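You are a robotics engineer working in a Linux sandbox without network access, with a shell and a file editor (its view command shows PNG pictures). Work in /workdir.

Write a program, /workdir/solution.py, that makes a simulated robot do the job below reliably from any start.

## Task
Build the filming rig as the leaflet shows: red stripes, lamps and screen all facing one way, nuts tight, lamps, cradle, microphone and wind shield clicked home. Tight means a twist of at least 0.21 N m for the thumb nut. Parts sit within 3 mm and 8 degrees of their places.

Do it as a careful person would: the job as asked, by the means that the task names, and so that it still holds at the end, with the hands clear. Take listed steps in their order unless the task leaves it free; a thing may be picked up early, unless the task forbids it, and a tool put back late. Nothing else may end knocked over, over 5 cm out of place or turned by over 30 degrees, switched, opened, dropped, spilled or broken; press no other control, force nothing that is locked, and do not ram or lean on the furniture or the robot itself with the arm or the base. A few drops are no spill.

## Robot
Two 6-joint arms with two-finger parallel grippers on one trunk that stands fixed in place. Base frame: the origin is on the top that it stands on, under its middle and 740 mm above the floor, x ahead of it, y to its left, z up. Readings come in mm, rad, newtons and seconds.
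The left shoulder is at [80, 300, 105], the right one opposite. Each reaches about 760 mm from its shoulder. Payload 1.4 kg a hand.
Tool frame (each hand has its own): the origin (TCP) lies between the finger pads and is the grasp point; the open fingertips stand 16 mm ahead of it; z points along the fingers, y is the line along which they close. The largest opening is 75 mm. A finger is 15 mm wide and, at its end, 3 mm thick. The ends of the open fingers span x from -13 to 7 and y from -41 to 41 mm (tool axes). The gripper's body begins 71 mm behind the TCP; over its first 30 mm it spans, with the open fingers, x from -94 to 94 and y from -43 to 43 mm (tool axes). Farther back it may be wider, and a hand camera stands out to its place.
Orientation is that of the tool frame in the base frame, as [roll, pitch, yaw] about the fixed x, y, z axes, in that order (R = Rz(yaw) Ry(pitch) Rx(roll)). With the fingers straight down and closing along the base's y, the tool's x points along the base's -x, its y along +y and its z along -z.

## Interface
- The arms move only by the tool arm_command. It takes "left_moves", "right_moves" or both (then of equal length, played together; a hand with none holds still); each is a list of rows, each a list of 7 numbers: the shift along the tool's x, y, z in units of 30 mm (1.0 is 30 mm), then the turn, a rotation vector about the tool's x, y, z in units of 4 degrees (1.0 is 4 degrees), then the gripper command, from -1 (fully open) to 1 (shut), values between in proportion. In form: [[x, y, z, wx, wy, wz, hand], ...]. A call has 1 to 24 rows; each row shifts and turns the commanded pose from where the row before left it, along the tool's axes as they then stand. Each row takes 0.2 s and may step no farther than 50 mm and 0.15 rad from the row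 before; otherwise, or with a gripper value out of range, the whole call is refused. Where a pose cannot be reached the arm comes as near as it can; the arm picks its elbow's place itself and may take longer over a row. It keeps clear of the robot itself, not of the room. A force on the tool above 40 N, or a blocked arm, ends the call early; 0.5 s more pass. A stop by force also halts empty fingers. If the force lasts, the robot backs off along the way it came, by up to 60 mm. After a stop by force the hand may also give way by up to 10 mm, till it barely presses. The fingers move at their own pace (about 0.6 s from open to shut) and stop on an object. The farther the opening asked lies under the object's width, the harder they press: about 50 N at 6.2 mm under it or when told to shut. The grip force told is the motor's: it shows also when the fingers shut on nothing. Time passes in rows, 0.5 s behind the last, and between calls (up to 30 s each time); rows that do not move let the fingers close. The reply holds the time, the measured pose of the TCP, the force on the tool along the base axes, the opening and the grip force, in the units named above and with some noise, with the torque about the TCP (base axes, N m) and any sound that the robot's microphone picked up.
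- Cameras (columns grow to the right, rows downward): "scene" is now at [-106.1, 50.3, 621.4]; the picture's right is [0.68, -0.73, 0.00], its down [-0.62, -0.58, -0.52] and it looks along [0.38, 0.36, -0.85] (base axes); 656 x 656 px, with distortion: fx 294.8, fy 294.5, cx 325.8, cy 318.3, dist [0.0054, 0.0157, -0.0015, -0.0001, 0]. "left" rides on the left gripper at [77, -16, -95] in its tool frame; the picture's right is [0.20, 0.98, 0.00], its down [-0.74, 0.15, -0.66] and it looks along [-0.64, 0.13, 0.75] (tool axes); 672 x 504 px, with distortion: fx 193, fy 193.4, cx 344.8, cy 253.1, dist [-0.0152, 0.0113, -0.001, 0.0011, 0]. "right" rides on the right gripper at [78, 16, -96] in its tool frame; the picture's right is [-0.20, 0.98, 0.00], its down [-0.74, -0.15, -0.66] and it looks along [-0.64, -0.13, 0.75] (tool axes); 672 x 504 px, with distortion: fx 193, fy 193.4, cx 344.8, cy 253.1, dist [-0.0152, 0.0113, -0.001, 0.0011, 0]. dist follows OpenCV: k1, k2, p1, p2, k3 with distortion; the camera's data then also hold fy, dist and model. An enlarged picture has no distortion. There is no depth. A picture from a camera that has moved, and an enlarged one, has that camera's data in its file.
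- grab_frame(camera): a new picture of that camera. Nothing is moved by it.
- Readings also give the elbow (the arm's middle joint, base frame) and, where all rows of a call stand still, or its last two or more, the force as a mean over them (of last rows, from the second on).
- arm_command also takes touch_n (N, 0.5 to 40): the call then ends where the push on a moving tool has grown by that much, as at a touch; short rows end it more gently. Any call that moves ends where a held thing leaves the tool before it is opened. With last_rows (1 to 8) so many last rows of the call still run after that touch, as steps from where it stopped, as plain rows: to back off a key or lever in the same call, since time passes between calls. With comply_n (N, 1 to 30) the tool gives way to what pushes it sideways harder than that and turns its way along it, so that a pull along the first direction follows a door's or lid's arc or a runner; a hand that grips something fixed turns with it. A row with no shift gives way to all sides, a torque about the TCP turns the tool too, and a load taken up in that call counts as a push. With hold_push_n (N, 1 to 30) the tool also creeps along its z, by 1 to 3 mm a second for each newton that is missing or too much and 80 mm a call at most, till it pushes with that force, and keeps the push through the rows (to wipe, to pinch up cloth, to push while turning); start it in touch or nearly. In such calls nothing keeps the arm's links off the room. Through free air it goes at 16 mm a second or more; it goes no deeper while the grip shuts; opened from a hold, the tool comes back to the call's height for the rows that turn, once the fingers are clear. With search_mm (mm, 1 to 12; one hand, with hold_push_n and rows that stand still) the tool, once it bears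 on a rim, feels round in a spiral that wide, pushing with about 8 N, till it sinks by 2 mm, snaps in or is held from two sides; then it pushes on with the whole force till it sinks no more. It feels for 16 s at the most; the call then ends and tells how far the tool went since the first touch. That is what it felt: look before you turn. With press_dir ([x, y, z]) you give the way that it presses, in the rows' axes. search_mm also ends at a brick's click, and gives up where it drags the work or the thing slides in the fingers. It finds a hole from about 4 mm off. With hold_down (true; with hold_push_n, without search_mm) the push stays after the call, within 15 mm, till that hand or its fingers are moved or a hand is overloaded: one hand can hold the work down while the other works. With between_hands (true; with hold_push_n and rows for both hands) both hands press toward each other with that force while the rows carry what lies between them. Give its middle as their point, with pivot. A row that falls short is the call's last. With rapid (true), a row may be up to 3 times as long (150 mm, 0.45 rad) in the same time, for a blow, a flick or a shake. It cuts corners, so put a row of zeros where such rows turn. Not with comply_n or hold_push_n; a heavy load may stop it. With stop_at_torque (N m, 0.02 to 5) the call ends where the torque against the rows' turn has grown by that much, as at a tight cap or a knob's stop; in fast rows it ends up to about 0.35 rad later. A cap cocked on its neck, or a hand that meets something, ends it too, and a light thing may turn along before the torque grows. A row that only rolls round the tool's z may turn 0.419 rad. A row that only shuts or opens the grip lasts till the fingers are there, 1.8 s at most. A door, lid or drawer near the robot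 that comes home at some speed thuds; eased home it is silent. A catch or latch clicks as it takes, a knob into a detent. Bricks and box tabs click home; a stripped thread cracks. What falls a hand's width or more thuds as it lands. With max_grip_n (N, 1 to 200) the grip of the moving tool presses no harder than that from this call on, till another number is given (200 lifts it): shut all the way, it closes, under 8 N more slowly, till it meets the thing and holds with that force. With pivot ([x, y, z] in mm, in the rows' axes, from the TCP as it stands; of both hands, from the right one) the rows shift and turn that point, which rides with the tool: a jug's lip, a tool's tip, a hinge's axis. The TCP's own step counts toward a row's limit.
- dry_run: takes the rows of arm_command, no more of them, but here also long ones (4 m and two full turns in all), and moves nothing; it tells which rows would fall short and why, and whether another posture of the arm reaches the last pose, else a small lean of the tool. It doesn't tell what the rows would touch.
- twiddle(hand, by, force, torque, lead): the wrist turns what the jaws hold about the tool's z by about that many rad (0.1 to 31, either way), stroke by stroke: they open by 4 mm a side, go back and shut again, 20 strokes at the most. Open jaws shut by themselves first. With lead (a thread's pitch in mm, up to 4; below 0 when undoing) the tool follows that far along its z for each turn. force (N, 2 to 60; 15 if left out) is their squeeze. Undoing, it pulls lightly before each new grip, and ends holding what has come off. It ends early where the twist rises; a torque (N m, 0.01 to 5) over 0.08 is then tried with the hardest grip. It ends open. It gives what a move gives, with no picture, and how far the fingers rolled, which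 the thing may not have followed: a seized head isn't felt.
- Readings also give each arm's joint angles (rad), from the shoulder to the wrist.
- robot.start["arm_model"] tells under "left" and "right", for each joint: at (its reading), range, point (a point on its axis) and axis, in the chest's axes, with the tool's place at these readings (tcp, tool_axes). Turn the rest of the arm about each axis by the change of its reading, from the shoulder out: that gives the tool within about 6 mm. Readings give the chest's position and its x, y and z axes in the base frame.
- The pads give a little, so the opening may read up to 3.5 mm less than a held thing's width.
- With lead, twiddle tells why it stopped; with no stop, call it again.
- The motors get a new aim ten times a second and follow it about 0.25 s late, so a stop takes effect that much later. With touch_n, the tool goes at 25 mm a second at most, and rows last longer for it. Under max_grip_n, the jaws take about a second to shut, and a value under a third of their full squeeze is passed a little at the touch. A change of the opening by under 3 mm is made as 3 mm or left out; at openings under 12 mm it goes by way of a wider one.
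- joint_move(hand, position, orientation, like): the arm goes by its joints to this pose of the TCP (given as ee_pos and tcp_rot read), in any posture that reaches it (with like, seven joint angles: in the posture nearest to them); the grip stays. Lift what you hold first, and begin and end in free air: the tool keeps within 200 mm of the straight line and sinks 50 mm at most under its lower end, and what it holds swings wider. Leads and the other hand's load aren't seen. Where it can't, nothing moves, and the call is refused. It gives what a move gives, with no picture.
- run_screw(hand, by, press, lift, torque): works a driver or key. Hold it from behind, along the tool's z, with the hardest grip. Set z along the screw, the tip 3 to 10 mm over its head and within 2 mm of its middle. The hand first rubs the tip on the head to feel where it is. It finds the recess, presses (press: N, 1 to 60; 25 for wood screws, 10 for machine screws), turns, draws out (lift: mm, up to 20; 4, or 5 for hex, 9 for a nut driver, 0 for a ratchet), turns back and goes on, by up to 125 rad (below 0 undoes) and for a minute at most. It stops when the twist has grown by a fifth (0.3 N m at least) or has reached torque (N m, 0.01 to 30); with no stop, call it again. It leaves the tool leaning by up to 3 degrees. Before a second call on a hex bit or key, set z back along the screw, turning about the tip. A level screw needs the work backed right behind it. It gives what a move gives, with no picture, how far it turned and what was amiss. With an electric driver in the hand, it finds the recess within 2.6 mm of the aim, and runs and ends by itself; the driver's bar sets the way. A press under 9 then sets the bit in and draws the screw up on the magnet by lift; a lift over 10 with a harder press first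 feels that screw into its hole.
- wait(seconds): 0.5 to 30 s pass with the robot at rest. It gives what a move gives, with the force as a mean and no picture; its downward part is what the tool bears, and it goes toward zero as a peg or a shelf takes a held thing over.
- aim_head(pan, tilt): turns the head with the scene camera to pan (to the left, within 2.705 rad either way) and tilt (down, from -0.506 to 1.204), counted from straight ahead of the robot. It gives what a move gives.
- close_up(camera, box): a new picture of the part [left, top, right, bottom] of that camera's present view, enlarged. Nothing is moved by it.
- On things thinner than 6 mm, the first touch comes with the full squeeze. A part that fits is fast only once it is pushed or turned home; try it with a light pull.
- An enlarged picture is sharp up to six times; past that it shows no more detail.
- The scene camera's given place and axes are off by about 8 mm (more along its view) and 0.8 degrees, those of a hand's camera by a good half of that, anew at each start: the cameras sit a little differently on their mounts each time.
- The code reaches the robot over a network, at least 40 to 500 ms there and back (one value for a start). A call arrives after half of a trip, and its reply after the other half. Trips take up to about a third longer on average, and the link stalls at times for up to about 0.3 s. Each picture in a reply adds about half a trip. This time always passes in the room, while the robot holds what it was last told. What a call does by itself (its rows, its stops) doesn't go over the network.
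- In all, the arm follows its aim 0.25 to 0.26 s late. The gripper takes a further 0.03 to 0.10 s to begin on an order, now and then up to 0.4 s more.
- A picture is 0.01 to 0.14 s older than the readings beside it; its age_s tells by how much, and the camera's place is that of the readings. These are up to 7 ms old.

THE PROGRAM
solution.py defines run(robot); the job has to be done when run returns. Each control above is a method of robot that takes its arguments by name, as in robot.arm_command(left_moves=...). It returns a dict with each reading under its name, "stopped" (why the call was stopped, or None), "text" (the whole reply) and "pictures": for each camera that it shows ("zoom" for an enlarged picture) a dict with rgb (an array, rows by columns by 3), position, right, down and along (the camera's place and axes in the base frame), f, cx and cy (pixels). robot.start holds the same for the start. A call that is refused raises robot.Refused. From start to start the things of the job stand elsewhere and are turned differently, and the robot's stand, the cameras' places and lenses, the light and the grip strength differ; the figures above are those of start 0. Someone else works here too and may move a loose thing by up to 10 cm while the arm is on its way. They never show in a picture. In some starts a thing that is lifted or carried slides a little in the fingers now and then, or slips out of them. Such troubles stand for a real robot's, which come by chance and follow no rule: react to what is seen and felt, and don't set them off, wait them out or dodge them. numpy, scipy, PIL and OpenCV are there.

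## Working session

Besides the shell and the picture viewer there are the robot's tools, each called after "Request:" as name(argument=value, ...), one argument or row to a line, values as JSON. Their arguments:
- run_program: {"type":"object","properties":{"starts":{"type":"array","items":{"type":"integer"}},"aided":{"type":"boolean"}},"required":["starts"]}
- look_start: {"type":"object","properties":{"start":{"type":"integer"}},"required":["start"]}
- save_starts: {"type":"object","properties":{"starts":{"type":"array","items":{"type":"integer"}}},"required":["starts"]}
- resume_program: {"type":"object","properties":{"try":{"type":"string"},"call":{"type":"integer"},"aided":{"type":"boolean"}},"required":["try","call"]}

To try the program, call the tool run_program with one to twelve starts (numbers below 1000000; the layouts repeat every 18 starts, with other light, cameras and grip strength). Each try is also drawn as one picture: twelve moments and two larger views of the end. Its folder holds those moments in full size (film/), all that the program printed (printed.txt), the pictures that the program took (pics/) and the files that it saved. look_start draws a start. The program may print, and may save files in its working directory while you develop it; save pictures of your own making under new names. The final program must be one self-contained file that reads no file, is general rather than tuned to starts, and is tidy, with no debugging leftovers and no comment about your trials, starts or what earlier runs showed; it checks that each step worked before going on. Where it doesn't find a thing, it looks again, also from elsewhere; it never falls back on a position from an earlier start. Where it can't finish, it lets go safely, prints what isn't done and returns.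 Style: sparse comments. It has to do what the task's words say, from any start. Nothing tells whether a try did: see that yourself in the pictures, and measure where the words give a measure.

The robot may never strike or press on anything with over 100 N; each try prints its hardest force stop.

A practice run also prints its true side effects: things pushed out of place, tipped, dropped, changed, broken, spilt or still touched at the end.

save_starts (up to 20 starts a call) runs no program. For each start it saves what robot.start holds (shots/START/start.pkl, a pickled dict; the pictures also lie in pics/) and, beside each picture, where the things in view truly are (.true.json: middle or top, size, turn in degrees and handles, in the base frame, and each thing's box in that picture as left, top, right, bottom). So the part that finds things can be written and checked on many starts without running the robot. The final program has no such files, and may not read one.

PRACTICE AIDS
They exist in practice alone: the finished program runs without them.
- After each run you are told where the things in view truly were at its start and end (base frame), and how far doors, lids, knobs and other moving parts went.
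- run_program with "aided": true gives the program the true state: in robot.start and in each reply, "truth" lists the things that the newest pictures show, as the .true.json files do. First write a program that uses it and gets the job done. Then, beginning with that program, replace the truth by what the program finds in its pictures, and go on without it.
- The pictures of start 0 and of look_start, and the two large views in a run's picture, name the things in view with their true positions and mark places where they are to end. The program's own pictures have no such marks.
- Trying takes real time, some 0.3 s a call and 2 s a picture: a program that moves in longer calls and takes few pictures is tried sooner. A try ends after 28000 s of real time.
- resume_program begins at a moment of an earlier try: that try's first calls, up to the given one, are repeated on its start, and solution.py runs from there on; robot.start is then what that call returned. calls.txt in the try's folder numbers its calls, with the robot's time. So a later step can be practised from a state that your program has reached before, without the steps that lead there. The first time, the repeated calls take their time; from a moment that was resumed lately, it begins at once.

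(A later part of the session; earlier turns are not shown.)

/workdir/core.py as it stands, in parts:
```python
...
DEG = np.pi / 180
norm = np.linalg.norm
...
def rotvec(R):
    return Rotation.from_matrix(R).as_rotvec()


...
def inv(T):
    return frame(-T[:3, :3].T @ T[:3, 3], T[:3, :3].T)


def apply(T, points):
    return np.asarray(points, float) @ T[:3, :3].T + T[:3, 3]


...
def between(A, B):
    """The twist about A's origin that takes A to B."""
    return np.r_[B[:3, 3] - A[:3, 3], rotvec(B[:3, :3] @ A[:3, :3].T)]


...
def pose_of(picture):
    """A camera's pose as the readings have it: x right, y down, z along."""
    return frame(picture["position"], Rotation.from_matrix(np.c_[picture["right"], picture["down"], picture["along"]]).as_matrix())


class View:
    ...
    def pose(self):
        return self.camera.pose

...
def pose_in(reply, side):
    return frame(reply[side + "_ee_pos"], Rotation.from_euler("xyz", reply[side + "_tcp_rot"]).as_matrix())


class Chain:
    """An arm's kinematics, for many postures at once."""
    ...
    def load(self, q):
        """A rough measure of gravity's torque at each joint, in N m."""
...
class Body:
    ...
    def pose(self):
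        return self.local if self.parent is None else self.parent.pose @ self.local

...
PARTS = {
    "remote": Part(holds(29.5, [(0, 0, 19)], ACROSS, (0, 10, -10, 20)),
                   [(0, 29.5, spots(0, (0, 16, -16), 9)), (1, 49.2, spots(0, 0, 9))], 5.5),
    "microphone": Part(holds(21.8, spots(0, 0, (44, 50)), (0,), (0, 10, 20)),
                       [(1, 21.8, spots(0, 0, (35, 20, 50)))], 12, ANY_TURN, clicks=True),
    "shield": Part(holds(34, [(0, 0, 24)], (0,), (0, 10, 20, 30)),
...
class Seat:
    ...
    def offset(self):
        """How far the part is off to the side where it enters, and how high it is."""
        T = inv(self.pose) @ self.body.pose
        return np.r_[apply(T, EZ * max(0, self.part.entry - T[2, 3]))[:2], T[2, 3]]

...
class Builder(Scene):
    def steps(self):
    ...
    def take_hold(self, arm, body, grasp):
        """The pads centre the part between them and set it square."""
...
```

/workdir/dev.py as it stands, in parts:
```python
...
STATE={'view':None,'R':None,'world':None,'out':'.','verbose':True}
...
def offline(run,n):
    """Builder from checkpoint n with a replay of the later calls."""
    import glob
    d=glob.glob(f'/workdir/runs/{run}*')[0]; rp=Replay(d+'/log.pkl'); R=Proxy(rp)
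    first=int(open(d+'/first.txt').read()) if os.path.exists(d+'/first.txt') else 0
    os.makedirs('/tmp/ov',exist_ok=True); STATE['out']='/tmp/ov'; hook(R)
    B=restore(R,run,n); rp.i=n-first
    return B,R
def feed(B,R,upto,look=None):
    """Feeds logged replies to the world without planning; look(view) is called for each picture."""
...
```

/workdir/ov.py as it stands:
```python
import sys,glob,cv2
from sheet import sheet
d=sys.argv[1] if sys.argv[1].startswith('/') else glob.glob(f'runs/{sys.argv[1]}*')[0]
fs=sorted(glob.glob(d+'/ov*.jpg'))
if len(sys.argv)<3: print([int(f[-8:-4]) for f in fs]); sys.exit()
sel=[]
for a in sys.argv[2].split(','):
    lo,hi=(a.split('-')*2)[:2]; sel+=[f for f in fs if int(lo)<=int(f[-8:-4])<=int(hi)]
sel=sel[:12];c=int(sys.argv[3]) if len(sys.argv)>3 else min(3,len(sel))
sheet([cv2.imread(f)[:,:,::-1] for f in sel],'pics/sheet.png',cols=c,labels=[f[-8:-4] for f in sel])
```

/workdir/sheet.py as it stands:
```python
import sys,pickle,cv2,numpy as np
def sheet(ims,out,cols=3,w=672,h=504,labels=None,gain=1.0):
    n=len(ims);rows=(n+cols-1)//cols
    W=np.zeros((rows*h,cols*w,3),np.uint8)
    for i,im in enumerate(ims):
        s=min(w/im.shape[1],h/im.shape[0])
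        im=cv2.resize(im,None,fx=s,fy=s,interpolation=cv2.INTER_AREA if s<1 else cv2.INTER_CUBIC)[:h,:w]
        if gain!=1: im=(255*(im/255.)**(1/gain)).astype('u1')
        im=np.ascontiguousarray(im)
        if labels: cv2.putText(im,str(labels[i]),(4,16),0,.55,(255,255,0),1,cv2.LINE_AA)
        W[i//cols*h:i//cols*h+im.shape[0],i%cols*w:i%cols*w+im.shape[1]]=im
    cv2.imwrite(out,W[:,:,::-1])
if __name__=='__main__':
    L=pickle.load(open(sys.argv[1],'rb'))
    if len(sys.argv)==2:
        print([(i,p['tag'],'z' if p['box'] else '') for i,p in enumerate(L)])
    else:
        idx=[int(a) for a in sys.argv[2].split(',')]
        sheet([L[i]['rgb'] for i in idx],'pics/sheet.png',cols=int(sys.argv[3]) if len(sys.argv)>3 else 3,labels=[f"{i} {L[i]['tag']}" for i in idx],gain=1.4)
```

View /workdir/pics/a.png

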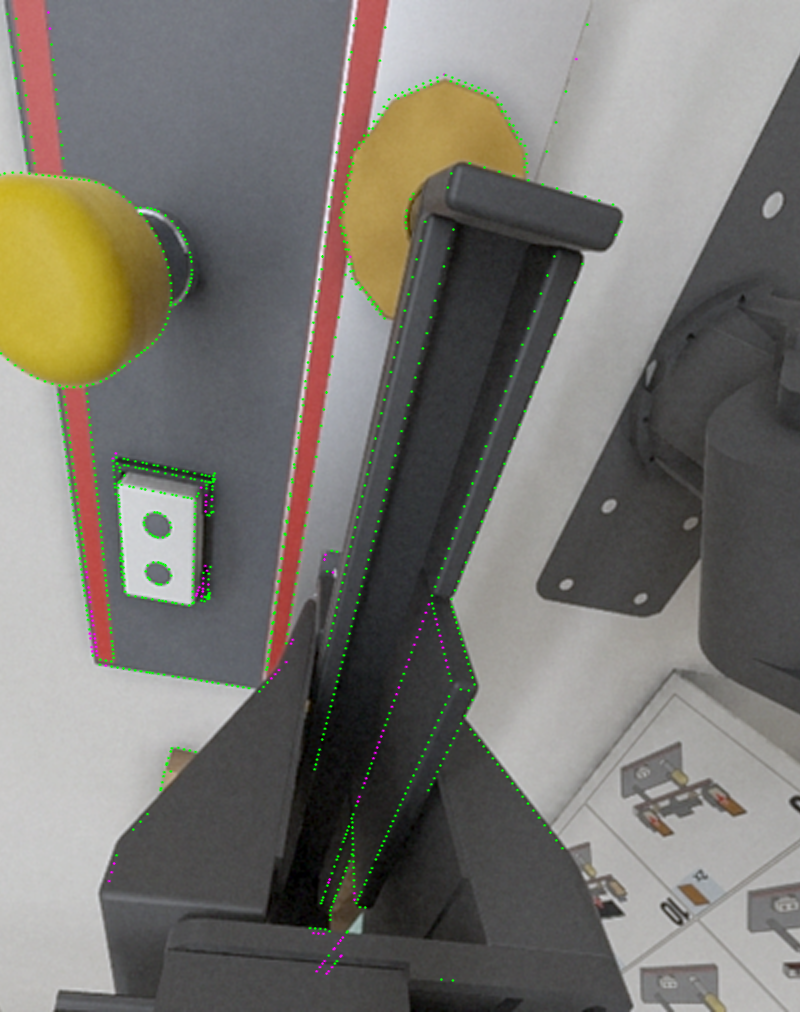

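```bash
cd /workdir; cat > /tmp/c.py <<'E'
import sys;sys.path.insert(0,'/workdir')
from dev import *
B,R=offline('025_start13',529)
seat=list(B.steps())[8]; STATE['seat']=seat
so=sys.stdout; sys.stdout=open('/dev/null','w')
feed(B,R,539); a=B.left
g=min(PARTS['cradle'].grasps,key=lambda g:norm(between(B.cradle.pose@g.pose,a.pose)*[1,1,1,100,100,100]))
B.take_hold(a,B.cradle,g)
for n in list(range(543,560))+list(range(636,651)):
    feed(B,R,n); t=[t for t in R.last_truth if t['name']=='phone cradle'][0]
    d=inv(B.base.pose)@B.cradle.pose; e=inv(B.base.pose)@B.bar.pose
    print(n,R.log[-1][0],seat.offset().round(1),'cradle mid',(apply(d,(0,0,37))+(240,350,0)).round(1),t['centre'],t.get('tilt'),'bar',(e[:3,3]+(240,350,0)).round(1),(rotvec(e[:3,:3])/DEG).round(1),(rotvec(d[:3,:3])/DEG).round(1),file=so)
E
python3 /tmp/c.py | tail -32
```

```text
543 arm_command [ 0.7  0.6 31.8] cradle mid [198.6 349.3 163. ] [197.0, 350.0, 163.0] 3 bar [199.6 349.1  92.2] [ 0.1 -1.2  0.2] [ 0.6 -1.6  0.4]
544 grab_frame [-0.5  0.9 31.7] cradle mid [197.4 349.6 162.9] [197.0, 350.0, 163.0] 3 bar [199.6 349.1  92.3] [ 0.1 -1.2  0.2] [ 0.5 -1.5  0.6]
545 arm_command [-0.9 -0.6 19.7] cradle mid [197.7 348.4 150.9] [196.0, 349.0, 150.0] 2 bar [199.6 349.1  92.3] [ 0.1 -1.2  0.2] [ 0.1 -0.8  0.1]
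546 close_up [-2.8 -0.5 19.7] cradle mid [195.9 348.6 150.9] [196.0, 349.0, 150.0] 2 bar [199.6 349.1  92.3] [ 0.1 -1.2  0.2] [ 0.1 -0.8  0.2]
547 arm_command [-0.4  0.5 16.8] cradle mid [198.2 349.4 148. ] [197.0, 350.0, 148.0] 2 bar [199.6 349.1  92.3] [ 0.1 -1.2  0.2] [ 0.3 -1.   0.2]
548 close_up [-1.8  0.3 17. ] cradle mid [196.8 349.3 148.2] [197.0, 350.0, 148.0] 2 bar [199.6 349.1  92.3] [ 0.1 -1.2  0.2] [ 0.2 -0.9  0. ]
549 arm_command [ 0.6  0.3 13.8] cradle mid [199.1 349.4 145.1] [197.0, 350.0, 144.0] 2 bar [199.6 349.1  92.3] [ 0.1 -1.2  0.2] [ 0.  -1.2  0. ]
550 arm_command [-0.3  0.  12.2] cradle mid [197.7 348.8 143.4] [196.0, 349.0, 143.0] 3 bar [199.6 349.1  92.3] [ 0.1 -1.2  0.2] [ 0.6 -2.  -0. ]
551 arm_command [-0.2 -0.1 12.4] cradle mid [198.  348.8 143.6] [196.0, 350.0, 143.0] 2 bar [199.6 349.1  92.3] [ 0.1 -1.2  0.2] [ 0.3 -1.7  0.2]
552 arm_command [-0.2 -0.1 12.2] cradle mid [197.9 348.8 143.4] [196.0, 350.0, 143.0] 2 bar [199.6 349.1  92.3] [ 0.1 -1.2  0.2] [ 0.4 -1.8  0.2]
553 arm_command [-0.4 -1.1 17.6] cradle mid [197.9 347.9 148.8] [196.0, 349.0, 148.0] 2 bar [199.6 349.1  92.3] [ 0.1 -1.2  0.2] [ 0.1 -1.4  0.2]
554 close_up [-1.7 -0.1 17.5] cradle mid [196.7 348.9 148.7] [196.0, 349.0, 148.0] 2 bar [199.6 349.2  92.3] [ 0.1 -1.2  0.2] [ 0.2 -1.3  0.4]
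555 arm_command [-0.1  0.7 17.1] cradle mid [198.1 349.6 148.3] [197.0, 349.0, 148.0] 2 bar [199.6 349.2  92.3] [ 0.1 -1.2  0.2] [ 0.3 -1.4  0.5]
556 close_up [-1.5  0.  17.3] cradle mid [196.8 349.  148.6] [197.0, 349.0, 148.0] 2 bar [199.6 349.2  92.3] [ 0.1 -1.2  0.2] [ 0.2 -1.4  0.4]
557 arm_command [-0.4 -0.3 15.2] cradle mid [198.1 348.8 146.5] [196.0, 349.0, 146.0] 1 bar [199.6 349.2  92.3] [ 0.1 -1.2  0.2] [ 0.  -1.1  0.1]
558 arm_command [-0.8 -0.6 12.5] cradle mid [197.6 348.4 143.7] [196.0, 349.0, 143.0] 2 bar [199.6 349.2  92.3] [ 0.1 -1.2  0.2] [ 0.3 -1.5  0. ]
559 arm_command [-0.8 -0.3 12.6] cradle mid [197.5 348.8 143.9] [196.0, 349.0, 143.0] 2 bar [199.6 349.2  92.3] [ 0.1 -1.2  0.2] [ 0.  -1.5  0. ]
636 arm_command [ 0.1  0.5 16.6] cradle mid [198.4 349.7 148. ] [197.0, 350.0, 148.0] 2 bar [199.6 349.2  92.4] [ 0.1 -1.2  0.2] [-0.  -1.4 -0. ]
637 close_up [-2.3  0.7 16.1] cradle mid [196.1 349.7 147.5] [197.0, 350.0, 148.0] 2 bar [199.6 349.2  92.4] [ 0.1 -1.2  0.2] [ 0.2 -1.1 -0. ]
638 arm_command [-0.5  0.1 16. ] cradle mid [198.  349.2 147.4] [197.0, 350.0, 148.0] 2 bar [199.6 349.2  92.4] [ 0.1 -1.2  0.2] [ 0.1 -1.1 -0.2]
639 close_up [-0.8  0.5 16.4] cradle mid [197.6 349.7 147.8] [197.0, 350.0, 148.0] 2 bar [199.6 349.2  92.4] [ 0.1 -1.2  0.2] [-0.1 -1.2 -0.1]
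640 arm_command [ 0.5  0.7 15.7] cradle mid [198.8 349.9 147.1] [197.0, 350.0, 147.0] 2 bar [199.6 349.2  92.4] [ 0.1 -1.2  0.2] [-0.1 -1.3  0.3]
641 arm_command [-1.1  0.1 13.9] cradle mid [197.7 349.1 145.3] [196.0, 349.0, 145.0] 2 bar [199.6 349.2  92.4] [ 0.1 -1.2  0.2] [ 0.1 -0.8  0.1]
642 arm_command [-0.5 -0.6 14.2] cradle mid [198.1 348.4 145.6] [197.0, 349.0, 146.0] 2 bar [199.6 349.2  92.4] [ 0.1 -1.2  0.2] [ 0.1 -1.   0.5]
643 arm_command [ 0.4 -0.7 13.6] cradle mid [199.  348.3 145. ] [197.0, 349.0, 145.0] 2 bar [199.6 349.2  92.4] [ 0.1 -1.2  0.2] [ 0.3 -1.   0.3]
644 arm_command [ 1.   0.8 11.4] cradle mid [198.9 349.7 142.8] [198.0, 350.0, 143.0] 3 bar [199.6 349.2  92.4] [ 0.1 -1.2  0.2] [ 0.4 -2.2  0.4]
645 arm_command [ 1.3 -0.4  7.2] cradle mid [199.7 349.  138.6] [199.0, 349.0, 139.0] 2 bar [199.6 349.2  92.4] [ 0.1 -1.2  0.2] [-0.4 -1.7  0.4]
646 arm_command [ 1.5 -0.7  4.7] cradle mid [199.9 348.7 136.2] [199.0, 349.0, 136.0] 2 bar [199.6 349.2  92.4] [ 0.1 -1.2  0.2] [-0.4 -1.7  0.4]
647 arm_command [ 1.1 -0.   0.9] cradle mid [199.7 349.3 132.3] [199.0, 349.0, 133.0] 1 bar [199.6 349.2  92.4] [ 0.1 -1.2  0.2] [-0.4 -1.5  0.4]
648 arm_command [ 1.2  0.6 -1.6] cradle mid [199.8 349.8 129.8] [199.0, 349.0, 131.0] 1 bar [199.6 349.2  92.4] [ 0.1 -1.2  0.2] [-0.1 -1.5  0.6]
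649 arm_command [ 1.9 -0.7 -0.5] cradle mid [200.5 348.7 131. ] [199.0, 349.0, 131.0] 1 bar [199.6 349.2  92.4] [ 0.1 -1.2  0.2] [-0.4 -1.7  0.5]
650 arm_command [ 1.2 -0.6 -1.2] cradle mid [199.8 348.7 130.2] [200.0, 349.0, 131.0] 0 bar [199.6 349.2  92.4] [ 0.1 -1.2  0.2] [-0.4 -1.6  0.4]
```

```bash
cd /workdir; cat > /tmp/d.py <<'E'
import sys;sys.path.insert(0,'/workdir')
from dev import *
for run in sys.argv[1:]:
    s,log=pickle.load(open(f'/workdir/runs/{run}/log.pkl','rb'))
    ch=Chain(s,'left'); out=[]
    for n in range(1,len(log)):
        k,kw,r=log[n]
        if k in('grab_frame','close_up') and kw['camera']=='left' and 'left_ee_pos' in log[n-1][2]:
            P=pose_of(list(r['pictures'].values())[0])@inv(ch.mount); A=pose_in(log[n-1][2],'left')
            d=inv(A)@P; out.append(np.r_[n+1,k=='close_up',d[:3,3],rotvec(d[:3,:3])/DEG])
    out=np.array(out); print(run,ch.mount[:3,3],'n',len(out)); 
    for k in (0,1): print('  ',k,np.median(out[out[:,1]==k,2:],0),out[out[:,1]==k,2:].std(0))
    if len(sys.argv)==2: print(out[(out[:,0]>530)&(out[:,0]<575)]); print([k for k in log[545][2]])
E
python3 /tmp/d.py 025_start13;python3 /tmp/d.py 025_start3 025_start9 025_start7 025_start10
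```

```text
025_start13 [ 79.07 -16.61 -95.98] n 198
   0 [ 0.03  0.29 -0.18 -0.06 -0.01 -0.01] [0.55 0.74 0.3  0.06 0.06 0.06]
   1 [-0.12  1.09 -0.08 -0.07  0.02  0.  ] [0.53 0.68 0.28 0.07 0.06 0.06]
[[532.     0.    -0.59   1.1   -0.34  -0.06  -0.18  -0.04]
 [534.     1.    -0.14   0.99  -0.05  -0.01   0.03   0.08]
 [536.     1.     0.15   1.06  -0.41  -0.14  -0.    -0.01]
 [541.     0.    -0.61   2.09  -0.5   -0.08   0.06  -0.04]
 [544.     0.     0.1    1.69   0.47  -0.27   0.13   0.14]
 [546.     1.    -0.17   1.72   0.26  -0.09   0.09  -0.08]
 [548.     1.    -0.24   1.52  -0.04  -0.07   0.11   0.03]
 [554.     1.    -0.29   1.31   0.11  -0.13  -0.01   0.01]
 [556.     1.     0.18   1.4   -0.14  -0.1    0.08   0.02]
 [562.     1.    -0.5    1.44  -0.16  -0.09   0.02   0.07]
 [564.     1.    -0.33   1.52  -0.03  -0.15   0.06   0.08]
 [570.     1.    -0.3    1.     0.4    0.02   0.     0.05]
 [572.     1.    -0.46   1.47   0.08  -0.11   0.03   0.02]]
['stopped', 'text', '1.41 times; it has an f, cx and cy of its own', 'truth', 'pictures']
025_start3 [ 78.74 -15.87 -95.94] n 168
   0 [-0.43 -0.05 -0.39  0.02 -0.12  0.06] [0.46 0.43 0.23 0.06 0.08 0.05]
   1 [-0.76 -0.04 -0.34  0.04 -0.12  0.06] [0.53 0.3  0.24 0.06 0.06 0.05]
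025_start9 [ 78.71 -16.35 -95.78] n 167
   0 [ 0.16 -0.14 -0.32  0.03  0.04  0.03] [0.43 0.4  0.27 0.07 0.07 0.07]
   1 [ 0.07  0.05 -0.3   0.05  0.05  0.02] [0.37 0.45 0.26 0.09 0.07 0.06]
025_start7 [ 77.78 -15.41 -95.89] n 173
   0 [-0.1  -0.2  -0.02 -0.01 -0.05  0.02] [0.54 0.61 0.26 0.07 0.06 0.06]
   1 [-0.23 -0.55 -0.09 -0.02 -0.06  0.02] [0.54 0.57 0.26 0.06 0.07 0.05]
025_start10 [ 77.64 -15.19 -95.86] n 196
   0 [ 0.29 -0.59 -0.06  0.03  0.03  0.02] [0.6  0.5  0.3  0.06 0.06 0.07]
   1 [ 0.21 -0.71 -0.15  0.02  0.02  0.01] [0.63 0.58 0.26 0.06 0.08 0.07]
```

```bash
cd /workdir; cat > /tmp/d.py <<'E'
import sys;sys.path.insert(0,'/workdir')
from dev import *
for run in sys.argv[1:]:
  s,log=pickle.load(open(f'/workdir/runs/{run}/log.pkl','rb'))
  for side in ('left','right'):
    ch=Chain(s,side); A_=[];y=[];rr=[]
    for n in range(1,len(log)):
        k,kw,r=log[n]
        if k in('grab_frame','close_up') and kw['camera']==side and side+'_ee_pos' in log[n-1][2]:
            C=pose_of(list(r['pictures'].values())[0]); A=pose_in(log[n-1][2],side)
            A_.append(np.c_[A[:3,:3],np.eye(3)]); y.append(C[:3,3]-A[:3,3]); rr.append(rotvec(A[:3,:3].T@C[:3,:3]@ch.mount[:3,:3].T)/DEG)
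    if len(y)<8: continue
    A_=np.vstack(A_); y=np.concatenate(y); x=np.linalg.lstsq(A_,y,rcond=None)[0]; res=(y-A_@x).reshape(-1,3)
    x0=np.linalg.lstsq(A_[:,:3],y,rcond=None)[0]; res0=(y-A_[:,:3]@x0).reshape(-1,3)
    print(run,side,len(res),'mount',ch.mount[:3,3],'fit',x,'res',res.std(0),'| only mount',x0,res0.std(0),'rot',np.mean(rr,0),np.std(rr,0))
E
python3 /tmp/d.py 025_start13 025_start3 025_start9 025_start7 025_start10
```

```text
025_start13 left 198 mount [ 79.07 -16.61 -95.98] fit [ 78.24 -16.19 -96.37  -0.88  -0.44  -0.43] res [0.28 0.23 0.23] | only mount [ 78.89 -15.99 -96.1 ] [0.37 0.49 0.24] rot [-0.07  0.01 -0.01] [0.06 0.06 0.06]
025_start3 left 168 mount [ 78.74 -15.87 -95.94] fit [ 78.28 -16.23 -96.33  -0.49   0.41  -0.22] res [0.23 0.21 0.2 ] | only mount [ 78.35 -15.82 -96.14] [0.33 0.3  0.2 ] rot [ 0.04 -0.11  0.06] [0.06 0.07 0.05]
025_start3 right 14 mount [ 78.55  17.2  -96.43] fit [ 78.7   16.39 -96.43  -0.35   1.04   0.02] res [0.33 0.3  0.47] | only mount [ 78.08  16.86 -95.78] [0.41 0.31 0.55] rot [ 0.1  -0.08 -0.01] [0.05 0.09 0.03]
025_start9 left 167 mount [ 78.71 -16.35 -95.78] fit [ 78.26 -16.22 -96.5   -0.62  -0.26  -0.44] res [0.31 0.28 0.21] | only mount [ 78.77 -16.24 -96.18] [0.37 0.41 0.21] rot [0.04 0.04 0.03] [0.08 0.07 0.06]
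025_start9 right 27 mount [ 79.15  16.23 -96.6 ] fit [ 78.53  16.13 -96.79  -0.89   0.31  -0.1 ] res [0.38 0.18 0.22] | only mount [ 78.48  17.   -96.62] [0.43 0.24 0.26] rot [ 0.16 -0.03 -0.11] [0.06 0.08 0.04]
025_start7 left 173 mount [ 77.78 -15.41 -95.89] fit [ 78.23 -16.23 -96.47   0.61   0.73  -0.53] res [0.26 0.2  0.21] | only mount [ 77.82 -15.93 -95.88] [0.43 0.37 0.24] rot [-0.01 -0.05  0.02] [0.06 0.07 0.05]
025_start7 right 14 mount [ 76.9   16.82 -96.56] fit [ 78.55  16.06 -96.54   1.19   1.1    0.02] res [0.37 0.26 0.27] | only mount [ 77.83  15.39 -95.53] [0.46 0.54 0.49] rot [-0.05 -0.12  0.12] [0.04 0.06 0.05]
025_start10 left 196 mount [ 77.64 -15.19 -95.86] fit [ 78.18 -16.2  -96.61   0.42   0.67  -0.6 ] res [0.26 0.28 0.24] | only mount [ 77.98 -15.88 -95.99] [0.38 0.37 0.25] rot [0.02 0.03 0.01] [0.06 0.07 0.07]
025_start10 right 16 mount [ 77.11  16.7  -96.44] fit [ 78.67  16.25 -96.34   0.78   0.96   0.24] res [0.4  0.23 0.19] | only mount [ 77.89  15.75 -95.7 ] [0.44 0.38 0.41] rot [ 0.07 -0.06  0.  ] [0.06 0.04 0.05]
```

```bash
cd /workdir; cat >> /tmp/d.py <<'E'
    a=norm(res,axis=1); print('    tails',np.percentile(a,[50,90,97,100]), 'rot',np.percentile(norm(np.array(rr)-np.mean(rr,0),axis=1),[50,90,97,100]))
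E
python3 /tmp/d.py 025_start13 025_start3 025_start9 025_start7 025_start10 025_start14 025_start16 | grep tails;  python3 - <<'E'
import pickle
s,log=pickle.load(open('/workdir/runs/025_start13/log.pkl','rb'))
print(log[544][2]['text'][:1500]); print(log[543][2]['text'][:600]); print({k:v for k,v in log[543][2]['pictures']['left'].items() if k!='rgb'})
E
```

```text
    tails [0.3  0.67 1.   1.23] rot [0.08 0.15 0.21 0.32]
    tails [0.28 0.57 0.72 1.16] rot [0.09 0.16 0.2  0.24]
    tails [0.35 0.73 1.44 1.87] rot [0.06 0.17 0.23 0.26]
    tails [0.31 0.61 1.27 1.79] rot [0.09 0.19 0.23 0.37]
    tails [0.28 0.85 0.92 1.08] rot [0.08 0.15 0.2  0.28]
    tails [0.31 0.58 0.86 1.07] rot [0.09 0.15 0.19 0.29]
    tails [0.27 0.85 0.88 0.89] rot [0.07 0.13 0.15 0.16]
    tails [0.31 0.69 0.89 1.75] rot [0.09 0.16 0.21 0.36]
    tails [0.39 0.79 0.85 0.85] rot [0.06 0.12 0.14 0.14]
    tails [0.32 0.6  0.86 2.3 ] rot [0.08 0.14 0.2  0.32]
    tails [0.41 0.61 0.67 0.7 ] rot [0.1  0.12 0.14 0.15]
    tails [0.29 0.55 0.87 1.23] rot [0.1  0.15 0.2  0.34]
time_s: 1016.9
left_ee_pos: [194.7, 351.5, 146.7]
left_tcp_rot: [3.131, 0.056, -1.58]
left_force: [-0.3, 0.3, 0.3]
left_torque: [0.0, 0.02, 0.04]
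left_finger_gap: 19.2
left_grasp_force: 50.3
left_joint angles: [-0.564, -0.424, 0.0, 2.061, 1.482, 1.623, 1.0]
left_elbow: [-14.7, 253.1, 345.9]
right_ee_pos: [397.7, -297.1, 118.7]
right_tcp_rot: [3.136, -0.035, 3.14]
right_force: [-0.3, -0.5, 0.8]
right_torque: [-0.02, -0.01, -0.03]
right_finger_gap: 75.1
right_grasp_force: 0.1
right_joint angles: [0.005, 0.464, 0.0, 1.283, 1.429, 1.566, 0.007]
right_elbow: [198.1, -299.1, 341.0]
left joints allow a turn about the tool's z of: [3.142, -0.698]
chest position: [-0.1, -0.1, 105.1]
chest axes: [[1.0, 0.0, 0.0], [0.0, 1.0, 0.0], [0.0, 0.0, 1.0]]
head pan, tilt: [0.572, 1.023]
taken
{'position': array([211. , 267.6, 249.5]), 'right': array([-0.9793, -0.2017, -0.0162]), 'down': array([-0.155 ,  0.6957,  0.7014]), 'along': array([-0.1302,  0.6894, -0.7125]), 'f': 193.0, 'cx': 344.8, 'cy': 253.1, 'fy': 193.4, 'dist': array([-0.0152,  0.0113, -0.001 ,  0.0011,  0.    ]), 'model': 'radial', 'age_s': 0.051}
```

```bash
cd /workdir; cat > /tmp/e.py <<'E'
import sys;sys.path.insert(0,'/workdir')
from dev import *
for run in sys.argv[1:]:
    s,log=pickle.load(open(f'/workdir/runs/{run}/log.pkl','rb')); out=[]
    for n in range(1,len(log)):
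        (k,kw,r),(k0,kw0,r0)=log[n],log[n-1]
        if k in('grab_frame','close_up') and k0 in('grab_frame','close_up') and kw['camera']==kw0['camera']:
            out.append(norm(list(r['pictures'].values())[0]['position']-list(r0['pictures'].values())[0]['position']))
    print(run,len(out),np.percentile(out,[50,90,97,100]))
E
python3 /tmp/e.py 024_start5 024_start6 024_start12 025_start13 025_start9
```

```text
024_start5 58 [0.   0.1  0.17 0.41]
024_start6 62 [0.   0.1  0.11 0.37]
024_start12 39 [0.1  0.24 0.51 1.02]
025_start13 12 [0.05 0.1  0.15 0.17]
025_start9 12 [0.   0.1  0.13 0.14]
```

```bash
cd /workdir; awk '/14 filter done/{f=1} f' runs/025_start9/dev.txt | awk '/hand_over\/seize\/grip/{f=1} f' | grep -v "agreement" | cut -c1-170 | head -60;  python3 - <<'E'
import pickle
s,log=pickle.load(open('/workdir/runs/025_start9/log.pkl','rb'))
for n in range(772,845,2):
    k,kw,r=log[n-1]
    if r.get('truth'):
        print(n,k[:3],[(t['centre'],t['yaw'],t['tilt']) for t in r['truth'] if t['name'] in('smartphone',)],end='; ')
E
```

```text
  [751] t1288 hand_over/seize/grip at [353.  27. 151.] F [-4. -6.  0.] gap 8.5 56.0
  [752] t1290 ready_hand/hand_over/grip at [408. 115. 159.] F [ 4.  6. -2.] gap 20.4 0.1
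  [753] t1292 draw_back/move/follow at [387. 125. 200.] F [-2.  2. -2.] gap 20.4 0.0
  [755] t1299 hand_over/make_way/travel at [300. 558. 169.] F [1. 1. 1.] gap 20.4 0.0
   [756] fit base+15 0.74 moved [0.1 0.2 1. ] 0.1deg 0.5s
   [756] fit phone+0 0.79 moved [ 13.4   9.4 -14.2] 1.4deg 0.1s
  [758] t1306 set_in/approach/travel at [195. 222. 290.] F [-1. -2. -2.] gap 8.1 56.0 OFF [ -0.1 -10.   76. ] [-3.8  0.  -0.2]
   [759] fit base+15 0.73 moved [-3.9  2.2  1.3] 0.6deg 0.5s
   [759] fit phone+0 0.84 moved [-1.1 -2.2  8.2] 1.3deg 0.1s
  [761] t1310 set_in/approach/travel at [193. 228. 239.] F [-0. -1. -2.] gap 8.1 56.1 OFF [-3.8 -2.8 36.7] [-2.1  0.6  0.2]
   [762] fit base+15 0.76 moved [-0.6 -0.1  2.3] 0.4deg 0.3s
   [762] fit phone+0 0.82 moved [-0.5 -4.8 -2. ] 1.2deg 0.1s
  [763] t1312 line_up/move/follow at [195. 230. 238.] F [ 3.  5. -0.] gap 8.1 56.0 OFF [-1.3 -2.2 36.3] [-0.4  0.4  0.2]
   [764] fit base+15 0.80 moved [1.2 0.2 1. ] 0.2deg 0.4s
   [764] fit phone+0 0.79 moved [0.5 1.2 3. ] 2.6deg 0.1s
  [765] t1314 line_up/move/follow at [196. 232. 243.] F [-0.  0. -2.] gap 8.1 56.0 OFF [-0.4 -0.2 43.6] [ 0.9 -0.1  0. ]
   [766] fit base+15 0.80 moved [-0.2 -0.  -0.1] 0.1deg 0.4s
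   [766] fit phone+0 0.86 moved [0.7 2.7 2.6] 1.7deg 0.1s
  [767] t1316 line_up/move/follow at [197. 232. 238.] F [1. 4. 0.] gap 8.1 55.5 OFF [ 0.9 -0.5 38.2] [ 0.2 -0.1 -0.1]
  [768] t1317 line_up/move/follow at [195. 233. 237.] F [-2. -5. -6.] gap 8.1 56.7 OFF [-1.3  0.1 36.6] [-0.  0.  0.]
  [769] t1318 line_up/move/follow at [196. 232. 237.] F [-1. -1. -2.] gap 8.1 56.3 OFF [ 0.3 -0.2 37.4] [ 0.1 -0.  -0.2]
  [770] t1320 lower/move/follow at [197. 234. 224.] F [ 0.  1. -1.] gap 8.1 55.5 OFF [ 0.5  0.6 23.6] [-0.5  0.2 -0. ]
  [771] t1322 lower/move/follow at [198. 236. 215.] F [ 0. -1. -1.] gap 8.1 56.0 OFF [ 2.   4.9 16.4] [ 1.  -0.3  0. ]
  [772] t1323 lower/move/follow at [198. 237. 214.] F [-1.  1. -1.] gap 8.1 55.9 OFF [ 2.4  6.  15.4] [ 1.6 -0.5  0.1]
  [773] t1329 set_in/lower/follow at [198. 235. 215.] F [ 1.  1. -1.] gap 8.1 55.9 OFF [ 1.4  3.9 16.3] [ 1.1 -0.2  0.2]
  [774] t1330 lower/move/follow at [198. 236. 214.] F [ 2.  2. -0.] gap 8.1 56.0 OFF [ 1.5  5.4 16.1] [ 1.6 -0.4  0.2]
  [775] t1332 line_up/move/follow at [197. 231. 241.] F [-1. -1. -2.] gap 8.1 56.1 OFF [ 0.7 -1.4 40.7] [0.1 0.2 0.1]
   [776] fit base+15 0.82 moved [-0.4  0.1  1. ] 0.2deg 0.4s
   [776] fit phone+0 0.76 moved [-0.1 -0.1 -0.1] 0.1deg 0.1s
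  [777] t1334 line_up/move/follow at [197. 232. 239.] F [-0. -1. -2.] gap 8.1 56.0 OFF [ 0.1 -0.9 39.3] [-0.1  0.1  0.1]
   [778] fit base+15 0.83 moved [-0.7  0.2  0. ] 0.1deg 0.4s
   [778] fit phone+0 0.76 moved [ 0.   0.  -0.1] 0.1deg 0.1s
  [779] t1335 line_up/move/follow at [197. 233. 232.] F [ 0.  1. -1.] gap 8.1 56.4 OFF [ 1.4 -0.  31.1] [-0.4 -0.1 -0.1]
  [780] t1336 line_up/move/follow at [197. 233. 232.] F [-0. -0. -3.] gap 8.1 56.0 OFF [ 0.9 -0.4 31. ] [-0.5  0.   0. ]
  [781] t1337 line_up/move/follow at [196. 233. 234.] F [-2. -4. -4.] gap 8.1 55.7 OFF [-0.2  0.5 34.1] [-0.  -0.   0.1]
  [782] t1339 lower/move/follow at [196. 233. 224.] F [1. 6. 0.] gap 8.1 56.2 OFF [-0.1  0.3 24.1] [-0.1  0.1  0.2]
  [783] t1341 lower/move/follow at [196. 234. 217.] F [3. 4. 1.] gap 8.1 56.0 OFF [ 0.   2.4 17.4] [ 0.5 -0.  -0.1]
  [784] t1347 set_in/lower/follow at [196. 233. 218.] F [ 0.  0. -2.] gap 8.1 55.9 OFF [-0.1  1.2 18.3] [ 0.5 -0.1 -0.3]
  [785] t1348 lower/move/follow at [195. 234. 218.] F [1. 3. 0.] gap 8.1 56.0 OFF [-1.2  1.9 18.4] [ 0.6 -0.1 -0.1]
  [786] t1350 line_up/move/follow at [196. 234. 248.] F [-1. -3. -4.] gap 8.1 56.0 OFF [ 0.1  2.9 49.4] [ 0.8 -0.2 -0.2]
   [787] fit base+15 0.81 moved [-1.2  0.5  0.3] 0.2deg 0.4s
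   [787] fit phone+0 0.86 moved [0.7 4.9 4.5] 3.3deg 0.1s
  [788] t1352 line_up/move/follow at [194. 231. 241.] F [2. 4. 1.] gap 8.1 56.0 OFF [-2.5  0.7 41.9] [0.6 0.2 0.1]
   [789] fit base+15 0.81 moved [0.2 0.4 0.4] 0.1deg 0.4s
   [789] fit phone+0 0.90 moved [1.4 8.  8.3] 6.1deg 0.1s
  [790] t1354 line_up/move/follow at [199. 229. 238.] F [-4. -5. -6.] gap 8.1 55.7 OFF [ 3.4  0.2 40.4] [ 0.4 -0.2 -0.3]
  [791] t1355 line_up/move/follow at [196. 231. 233.] F [-1. -4. -4.] gap 8.1 56.2 OFF [ 0.9  1.  33.8] [-0.3 -0.1 -0.2]
  [792] t1356 line_up/move/follow at [197. 230. 233.] F [ 1.  2. -1.] gap 8.1 56.1 OFF [ 1.3  0.6 34.7] [-0.2 -0.1 -0.2]
  [793] t1357 line_up/move/follow at [197. 230. 233.] F [ 0. -2. -3.] gap 8.1 55.9 OFF [ 1.1  0.6 34.3] [ 0.  -0.1  0. ]
  [794] t1359 lower/move/follow at [197. 230. 229.] F [2. 2. 0.] gap 8.1 56.0 OFF [ 1.5  2.7 32.2] [ 1.4 -0.6  0. ]
  [795] t1365 set_in/lower/follow at [196. 228. 232.] F [1. 2. 0.] gap 8.1 55.7 OFF [ 0.4 -0.  34.1] [ 0.8 -0.5  0. ]
  [796] t1366 lower/move/follow at [197. 230. 227.] F [4. 5. 1.] gap 8.1 55.9 OFF [ 1.4  1.9 29.9] [ 0.8 -0.5  0. ]
  [797] t1367 line_up/move/follow at [194. 227. 243.] F [ 0. -2. -3.] gap 8.1 55.8 OFF [ 0.3 -1.7 44.8] [ 0.  -1.9 -0.2]
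   [798] fit base+15 0.76 moved [-2.3  0.7  0.4] 0.3deg 0.5s
   [798] fit phone+0 0.93 moved [ 0.2 -0.2 -0.6] 0.5deg 0.0s
  [799] t1369 line_up/move/follow at [197. 230. 235.] F [-1. -2. -3.] gap 8.1 55.6 OFF [ 2.2  0.6 36.4] [-0.  -1.  -0.1]
   [800] fit base+15 0.81 moved [-0.4  0.1  0.1] 0.1deg 0.5s
   [800] fit phone+0 0.93 moved [ 0.1 -0.  -0.2] 0.2deg 0.0s
  [801] t1371 line_up/move/follow at [198. 229. 232.] F [3. 5. 2.] gap 8.1 55.8 OFF [ 2.3  0.4 33.9] [ 0.  -0.1 -0. ]
  [802] t1372 line_up/move/follow at [198. 229. 233.] F [ 0.  0. -3.] gap 8.1 55.9 OFF [ 2.2 -0.2 34. ] [-0.1  0.  -0.1]
772 arm [([201.0, 317.0, 186.0], 91.0, 1)]; 774 arm [([201.0, 316.0, 187.0], 91.0, 1)]; 776 clo [([200.0, 310.0, 211.0], 91.0, 1)]; 778 clo [([200.0, 311.0, 211.0], 91.0, 1)]; 780 arm [([202.0, 311.0, 202.0], 91.0, 1)]; 782 arm [([201.0, 312.0, 194.0], 91.0, 1)]; 784 arm [([200.0, 312.0, 189.0], 91.0, 0)]; 786 arm [([200.0, 314.0, 220.0], 91.0, 1)]; 788 arm [([198.0, 308.0, 207.0], 91.0, 3)]; 790 arm [([201.0, 303.0, 199.0], 91.0, 9)]; 792 arm [([201.0, 303.0, 192.0], 91.0, 10)]; 794 arm [([201.0, 305.0, 190.0], 91.0, 8)]; 796 arm [([201.0, 304.0, 187.0], 91.0, 9)]; 798 clo [([199.0, 301.0, 202.0], 91.0, 10)]; 800 clo [([200.0, 303.0, 195.0], 91.0, 9)]; 802 arm [([201.0, 303.0, 192.0], 91.0, 9)]; 804 arm [([201.0, 302.0, 196.0], 91.0, 9)]; 806 arm [([200.0, 302.0, 192.0], 91.0, 9)]; 808 arm [([195.0, 306.0, 212.0], 91.0, 7)]; 810 arm [([189.0, 303.0, 209.0], 92.0, 9)]; 812 arm [([193.0, 307.0, 207.0], 92.0, 8)]; 814 arm [([194.0, 309.0, 206.0], 92.0, 7)]; 816 arm [([195.0, 308.0, 207.0], 92.0, 7)]; 818 arm [([195.0, 308.0, 207.0], 92.0, 7)]; 820 arm [([196.0, 308.0, 206.0], 92.0, 7)]; 822 arm [([197.0, 307.0, 207.0], 92.0, 7)]; 824 clo [([197.0, 307.0, 207.0], 92.0, 7)]; 826 clo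 [([197.0, 307.0, 207.0], 92.0, 7)]; 828 arm [([197.0, 307.0, 206.0], 92.0, 7)]; 830 arm [([197.0, 307.0, 206.0], 92.0, 7)]; 832 arm [([198.0, 308.0, 206.0], 92.0, 7)]; 834 arm [([198.0, 308.0, 206.0], 92.0, 7)]; 836 arm [([198.0, 308.0, 206.0], 92.0, 7)]; 838 arm [([198.0, 308.0, 206.0], 92.0, 6)]; 840 arm [([198.0, 307.0, 205.0], 92.0, 4)]; 842 arm [([201.0, 300.0, 170.0], 90.0, 2)]; 844 arm [([201.0, 299.0, 172.0], 90.0, 3)]; 
```

```bash
cd /workdir; python3 ov.py 025_start9 744,746,748,756,759,762,764,766,776 3; awk '/14 filter done/{f=1} f' runs/025_start9/dev.txt | grep "\[7[345]" | cut -c1-150 | head -50
```

```text
   [730] fit phone tray+1 0.90 moved [ 0.5 -0.6  0.1] 0.2deg 0.1s
   [730] agreement phone 0.91
   [730] agreement phone 0.91
  [731] t1257 settle/move/follow at [174. 658.  56.] F [2. 5. 0.] gap 24.8 0.1
  [732] t1258 settle/move/follow at [173. 658.  55.] F [ 0. -0. -0.] gap 24.8 0.0
  [733] t1259 pick/seize/grip at [173. 658.  56.] F [ 0. -0. -1.] gap 8.1 55.6
  [734] t1261 rise/move/follow at [174. 659.  86.] F [ 0.  0. -2.] gap 8.1 55.7
   [735] fit phone+0 0.91 moved [-0.   0.1 -0.2] 0.1deg 0.0s
  [738] t1271 ready_hand/hand_over/travel at [398. 103. 158.] F [ 1. -1.  0.] gap 8.1 56.4
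   [739] fit base+15 0.73 moved [-1.  -0.7  0.3] 0.2deg 0.5s
   [739] fit phone+0 0.95 moved [-0.1 -0.1  0. ] 0.1deg 0.0s
  [741] t1278 ready_hand/hand_over/travel at [281. -45. 184.] F [2. 2. 2.] gap 24.8 0.1
   [742] fit base+15 0.77 moved [-0.8  4.5  5.3] 0.8deg 0.6s
   [742] fit phone+0 0.74 moved [ 0.  -0.7  0.3] 0.5deg 0.1s
   [742] agreement phone 0.82
   [742] agreement phone 0.82
  [743] t1281 settle/move/follow at [306. -18. 169.] F [-0. -1. -1.] gap 24.8 0.1
   [744] fit phone+0 0.93 moved [0.6 0.  0.4] 0.2deg 0.0s
   [744] agreement phone 0.95
   [744] agreement phone 0.95
  [745] t1282 settle/move/follow at [325.  -1. 163.] F [-1. -0. -1.] gap 24.8 0.0
   [746] fit phone+0 0.93 moved [0.2 0.3 0.1] 0.2deg 0.0s
  [747] t1284 seize/move/follow at [348.  22. 153.] F [-4. -5. -0.] gap 24.8 0.2
   [748] fit phone+0 0.75 moved [-1.   0.9 -1. ] 0.3deg 0.1s
   [748] agreement phone 0.83
   [748] agreement phone 0.83
  [749] t1286 settle/move/follow at [352.  25. 151.] F [-4. -5.  0.] gap 24.8 0.0
  [750] t1287 settle/move/follow at [353.  26. 150.] F [-5. -6. -0.] gap 24.8 0.3
  [751] t1288 hand_over/seize/grip at [353.  27. 151.] F [-4. -6.  0.] gap 8.5 56.0
  [752] t1290 ready_hand/hand_over/grip at [408. 115. 159.] F [ 4.  6. -2.] gap 20.4 0.1
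  [753] t1292 draw_back/move/follow at [387. 125. 200.] F [-2.  2. -2.] gap 20.4 0.0
  [755] t1299 hand_over/make_way/travel at [300. 558. 169.] F [1. 1. 1.] gap 20.4 0.0
   [756] fit base+15 0.74 moved [0.1 0.2 1. ] 0.1deg 0.5s
   [756] fit phone+0 0.79 moved [ 13.4   9.4 -14.2] 1.4deg 0.1s
  [758] t1306 set_in/approach/travel at [195. 222. 290.] F [-1. -2. -2.] gap 8.1 56.0 OFF [ -0.1 -10.   76. ] [-3.8  0.  -0.2]
   [759] fit base+15 0.73 moved [-3.9  2.2  1.3] 0.6deg 0.5s
   [759] fit phone+0 0.84 moved [-1.1 -2.2  8.2] 1.3deg 0.1s
```

View /workdir/pics/sheet.png

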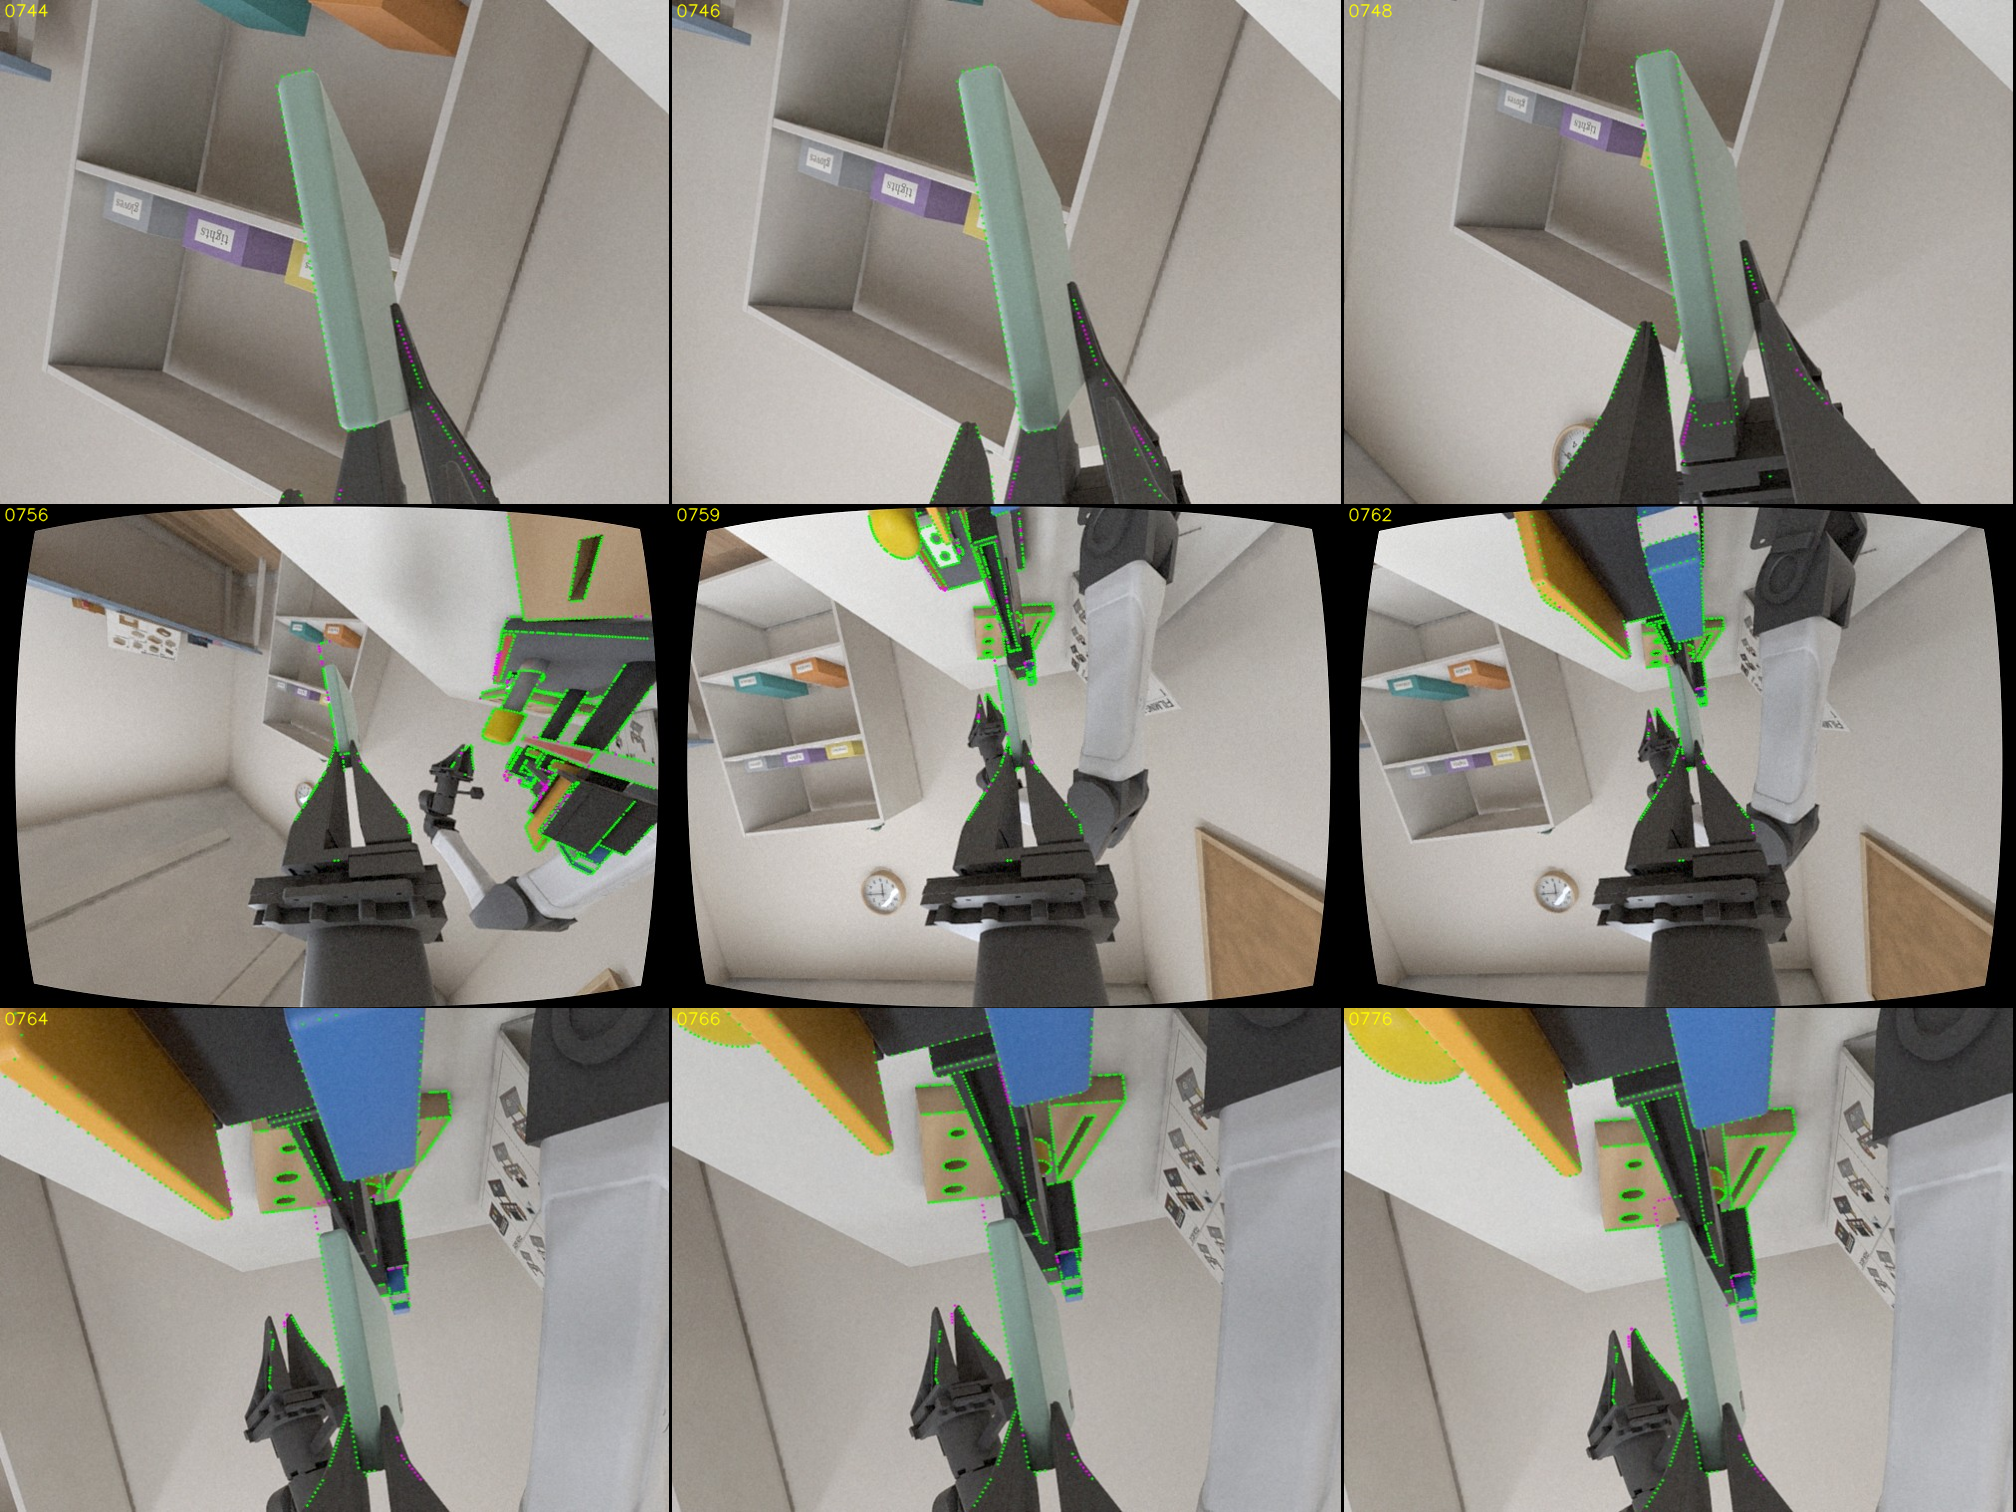

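```bash
cd /workdir; cat > /tmp/f.py <<'E'
import sys;sys.path.insert(0,'/workdir')
from dev import *
from sheet import sheet
import re
ims=[];lab=[]
for s in (3,9,7,13,10,14,16):
    t=open(f'runs/025_start{s}/dev.txt').read(); t=t[t.index('14 filter done'):]
    n=int(re.findall(r'\[(\d+)\] agreement phone',t)[0]); st_,log=pickle.load(open(f'runs/025_start{s}/log.pkl','rb'))
    ims.append(list(log[n-1][2]['pictures'].values())[0]['rgb']); lab.append(f'{s}:{n}')
for run,n in (('024_start5',369),('024_start6',392)):
    st_,log=pickle.load(open(f'runs/{run}/log.pkl','rb'))
    n=max(i for i in range(n-3,n+2) if log[i-1][0]=='close_up'); ims.append(list(log[n-1][2]['pictures'].values())[0]['rgb']); lab.append(f'{run}:{n}')
sheet(ims,'pics/sheet.png',cols=3,labels=lab)
E
python3 /tmp/f.py
```

```text
(no output)
```

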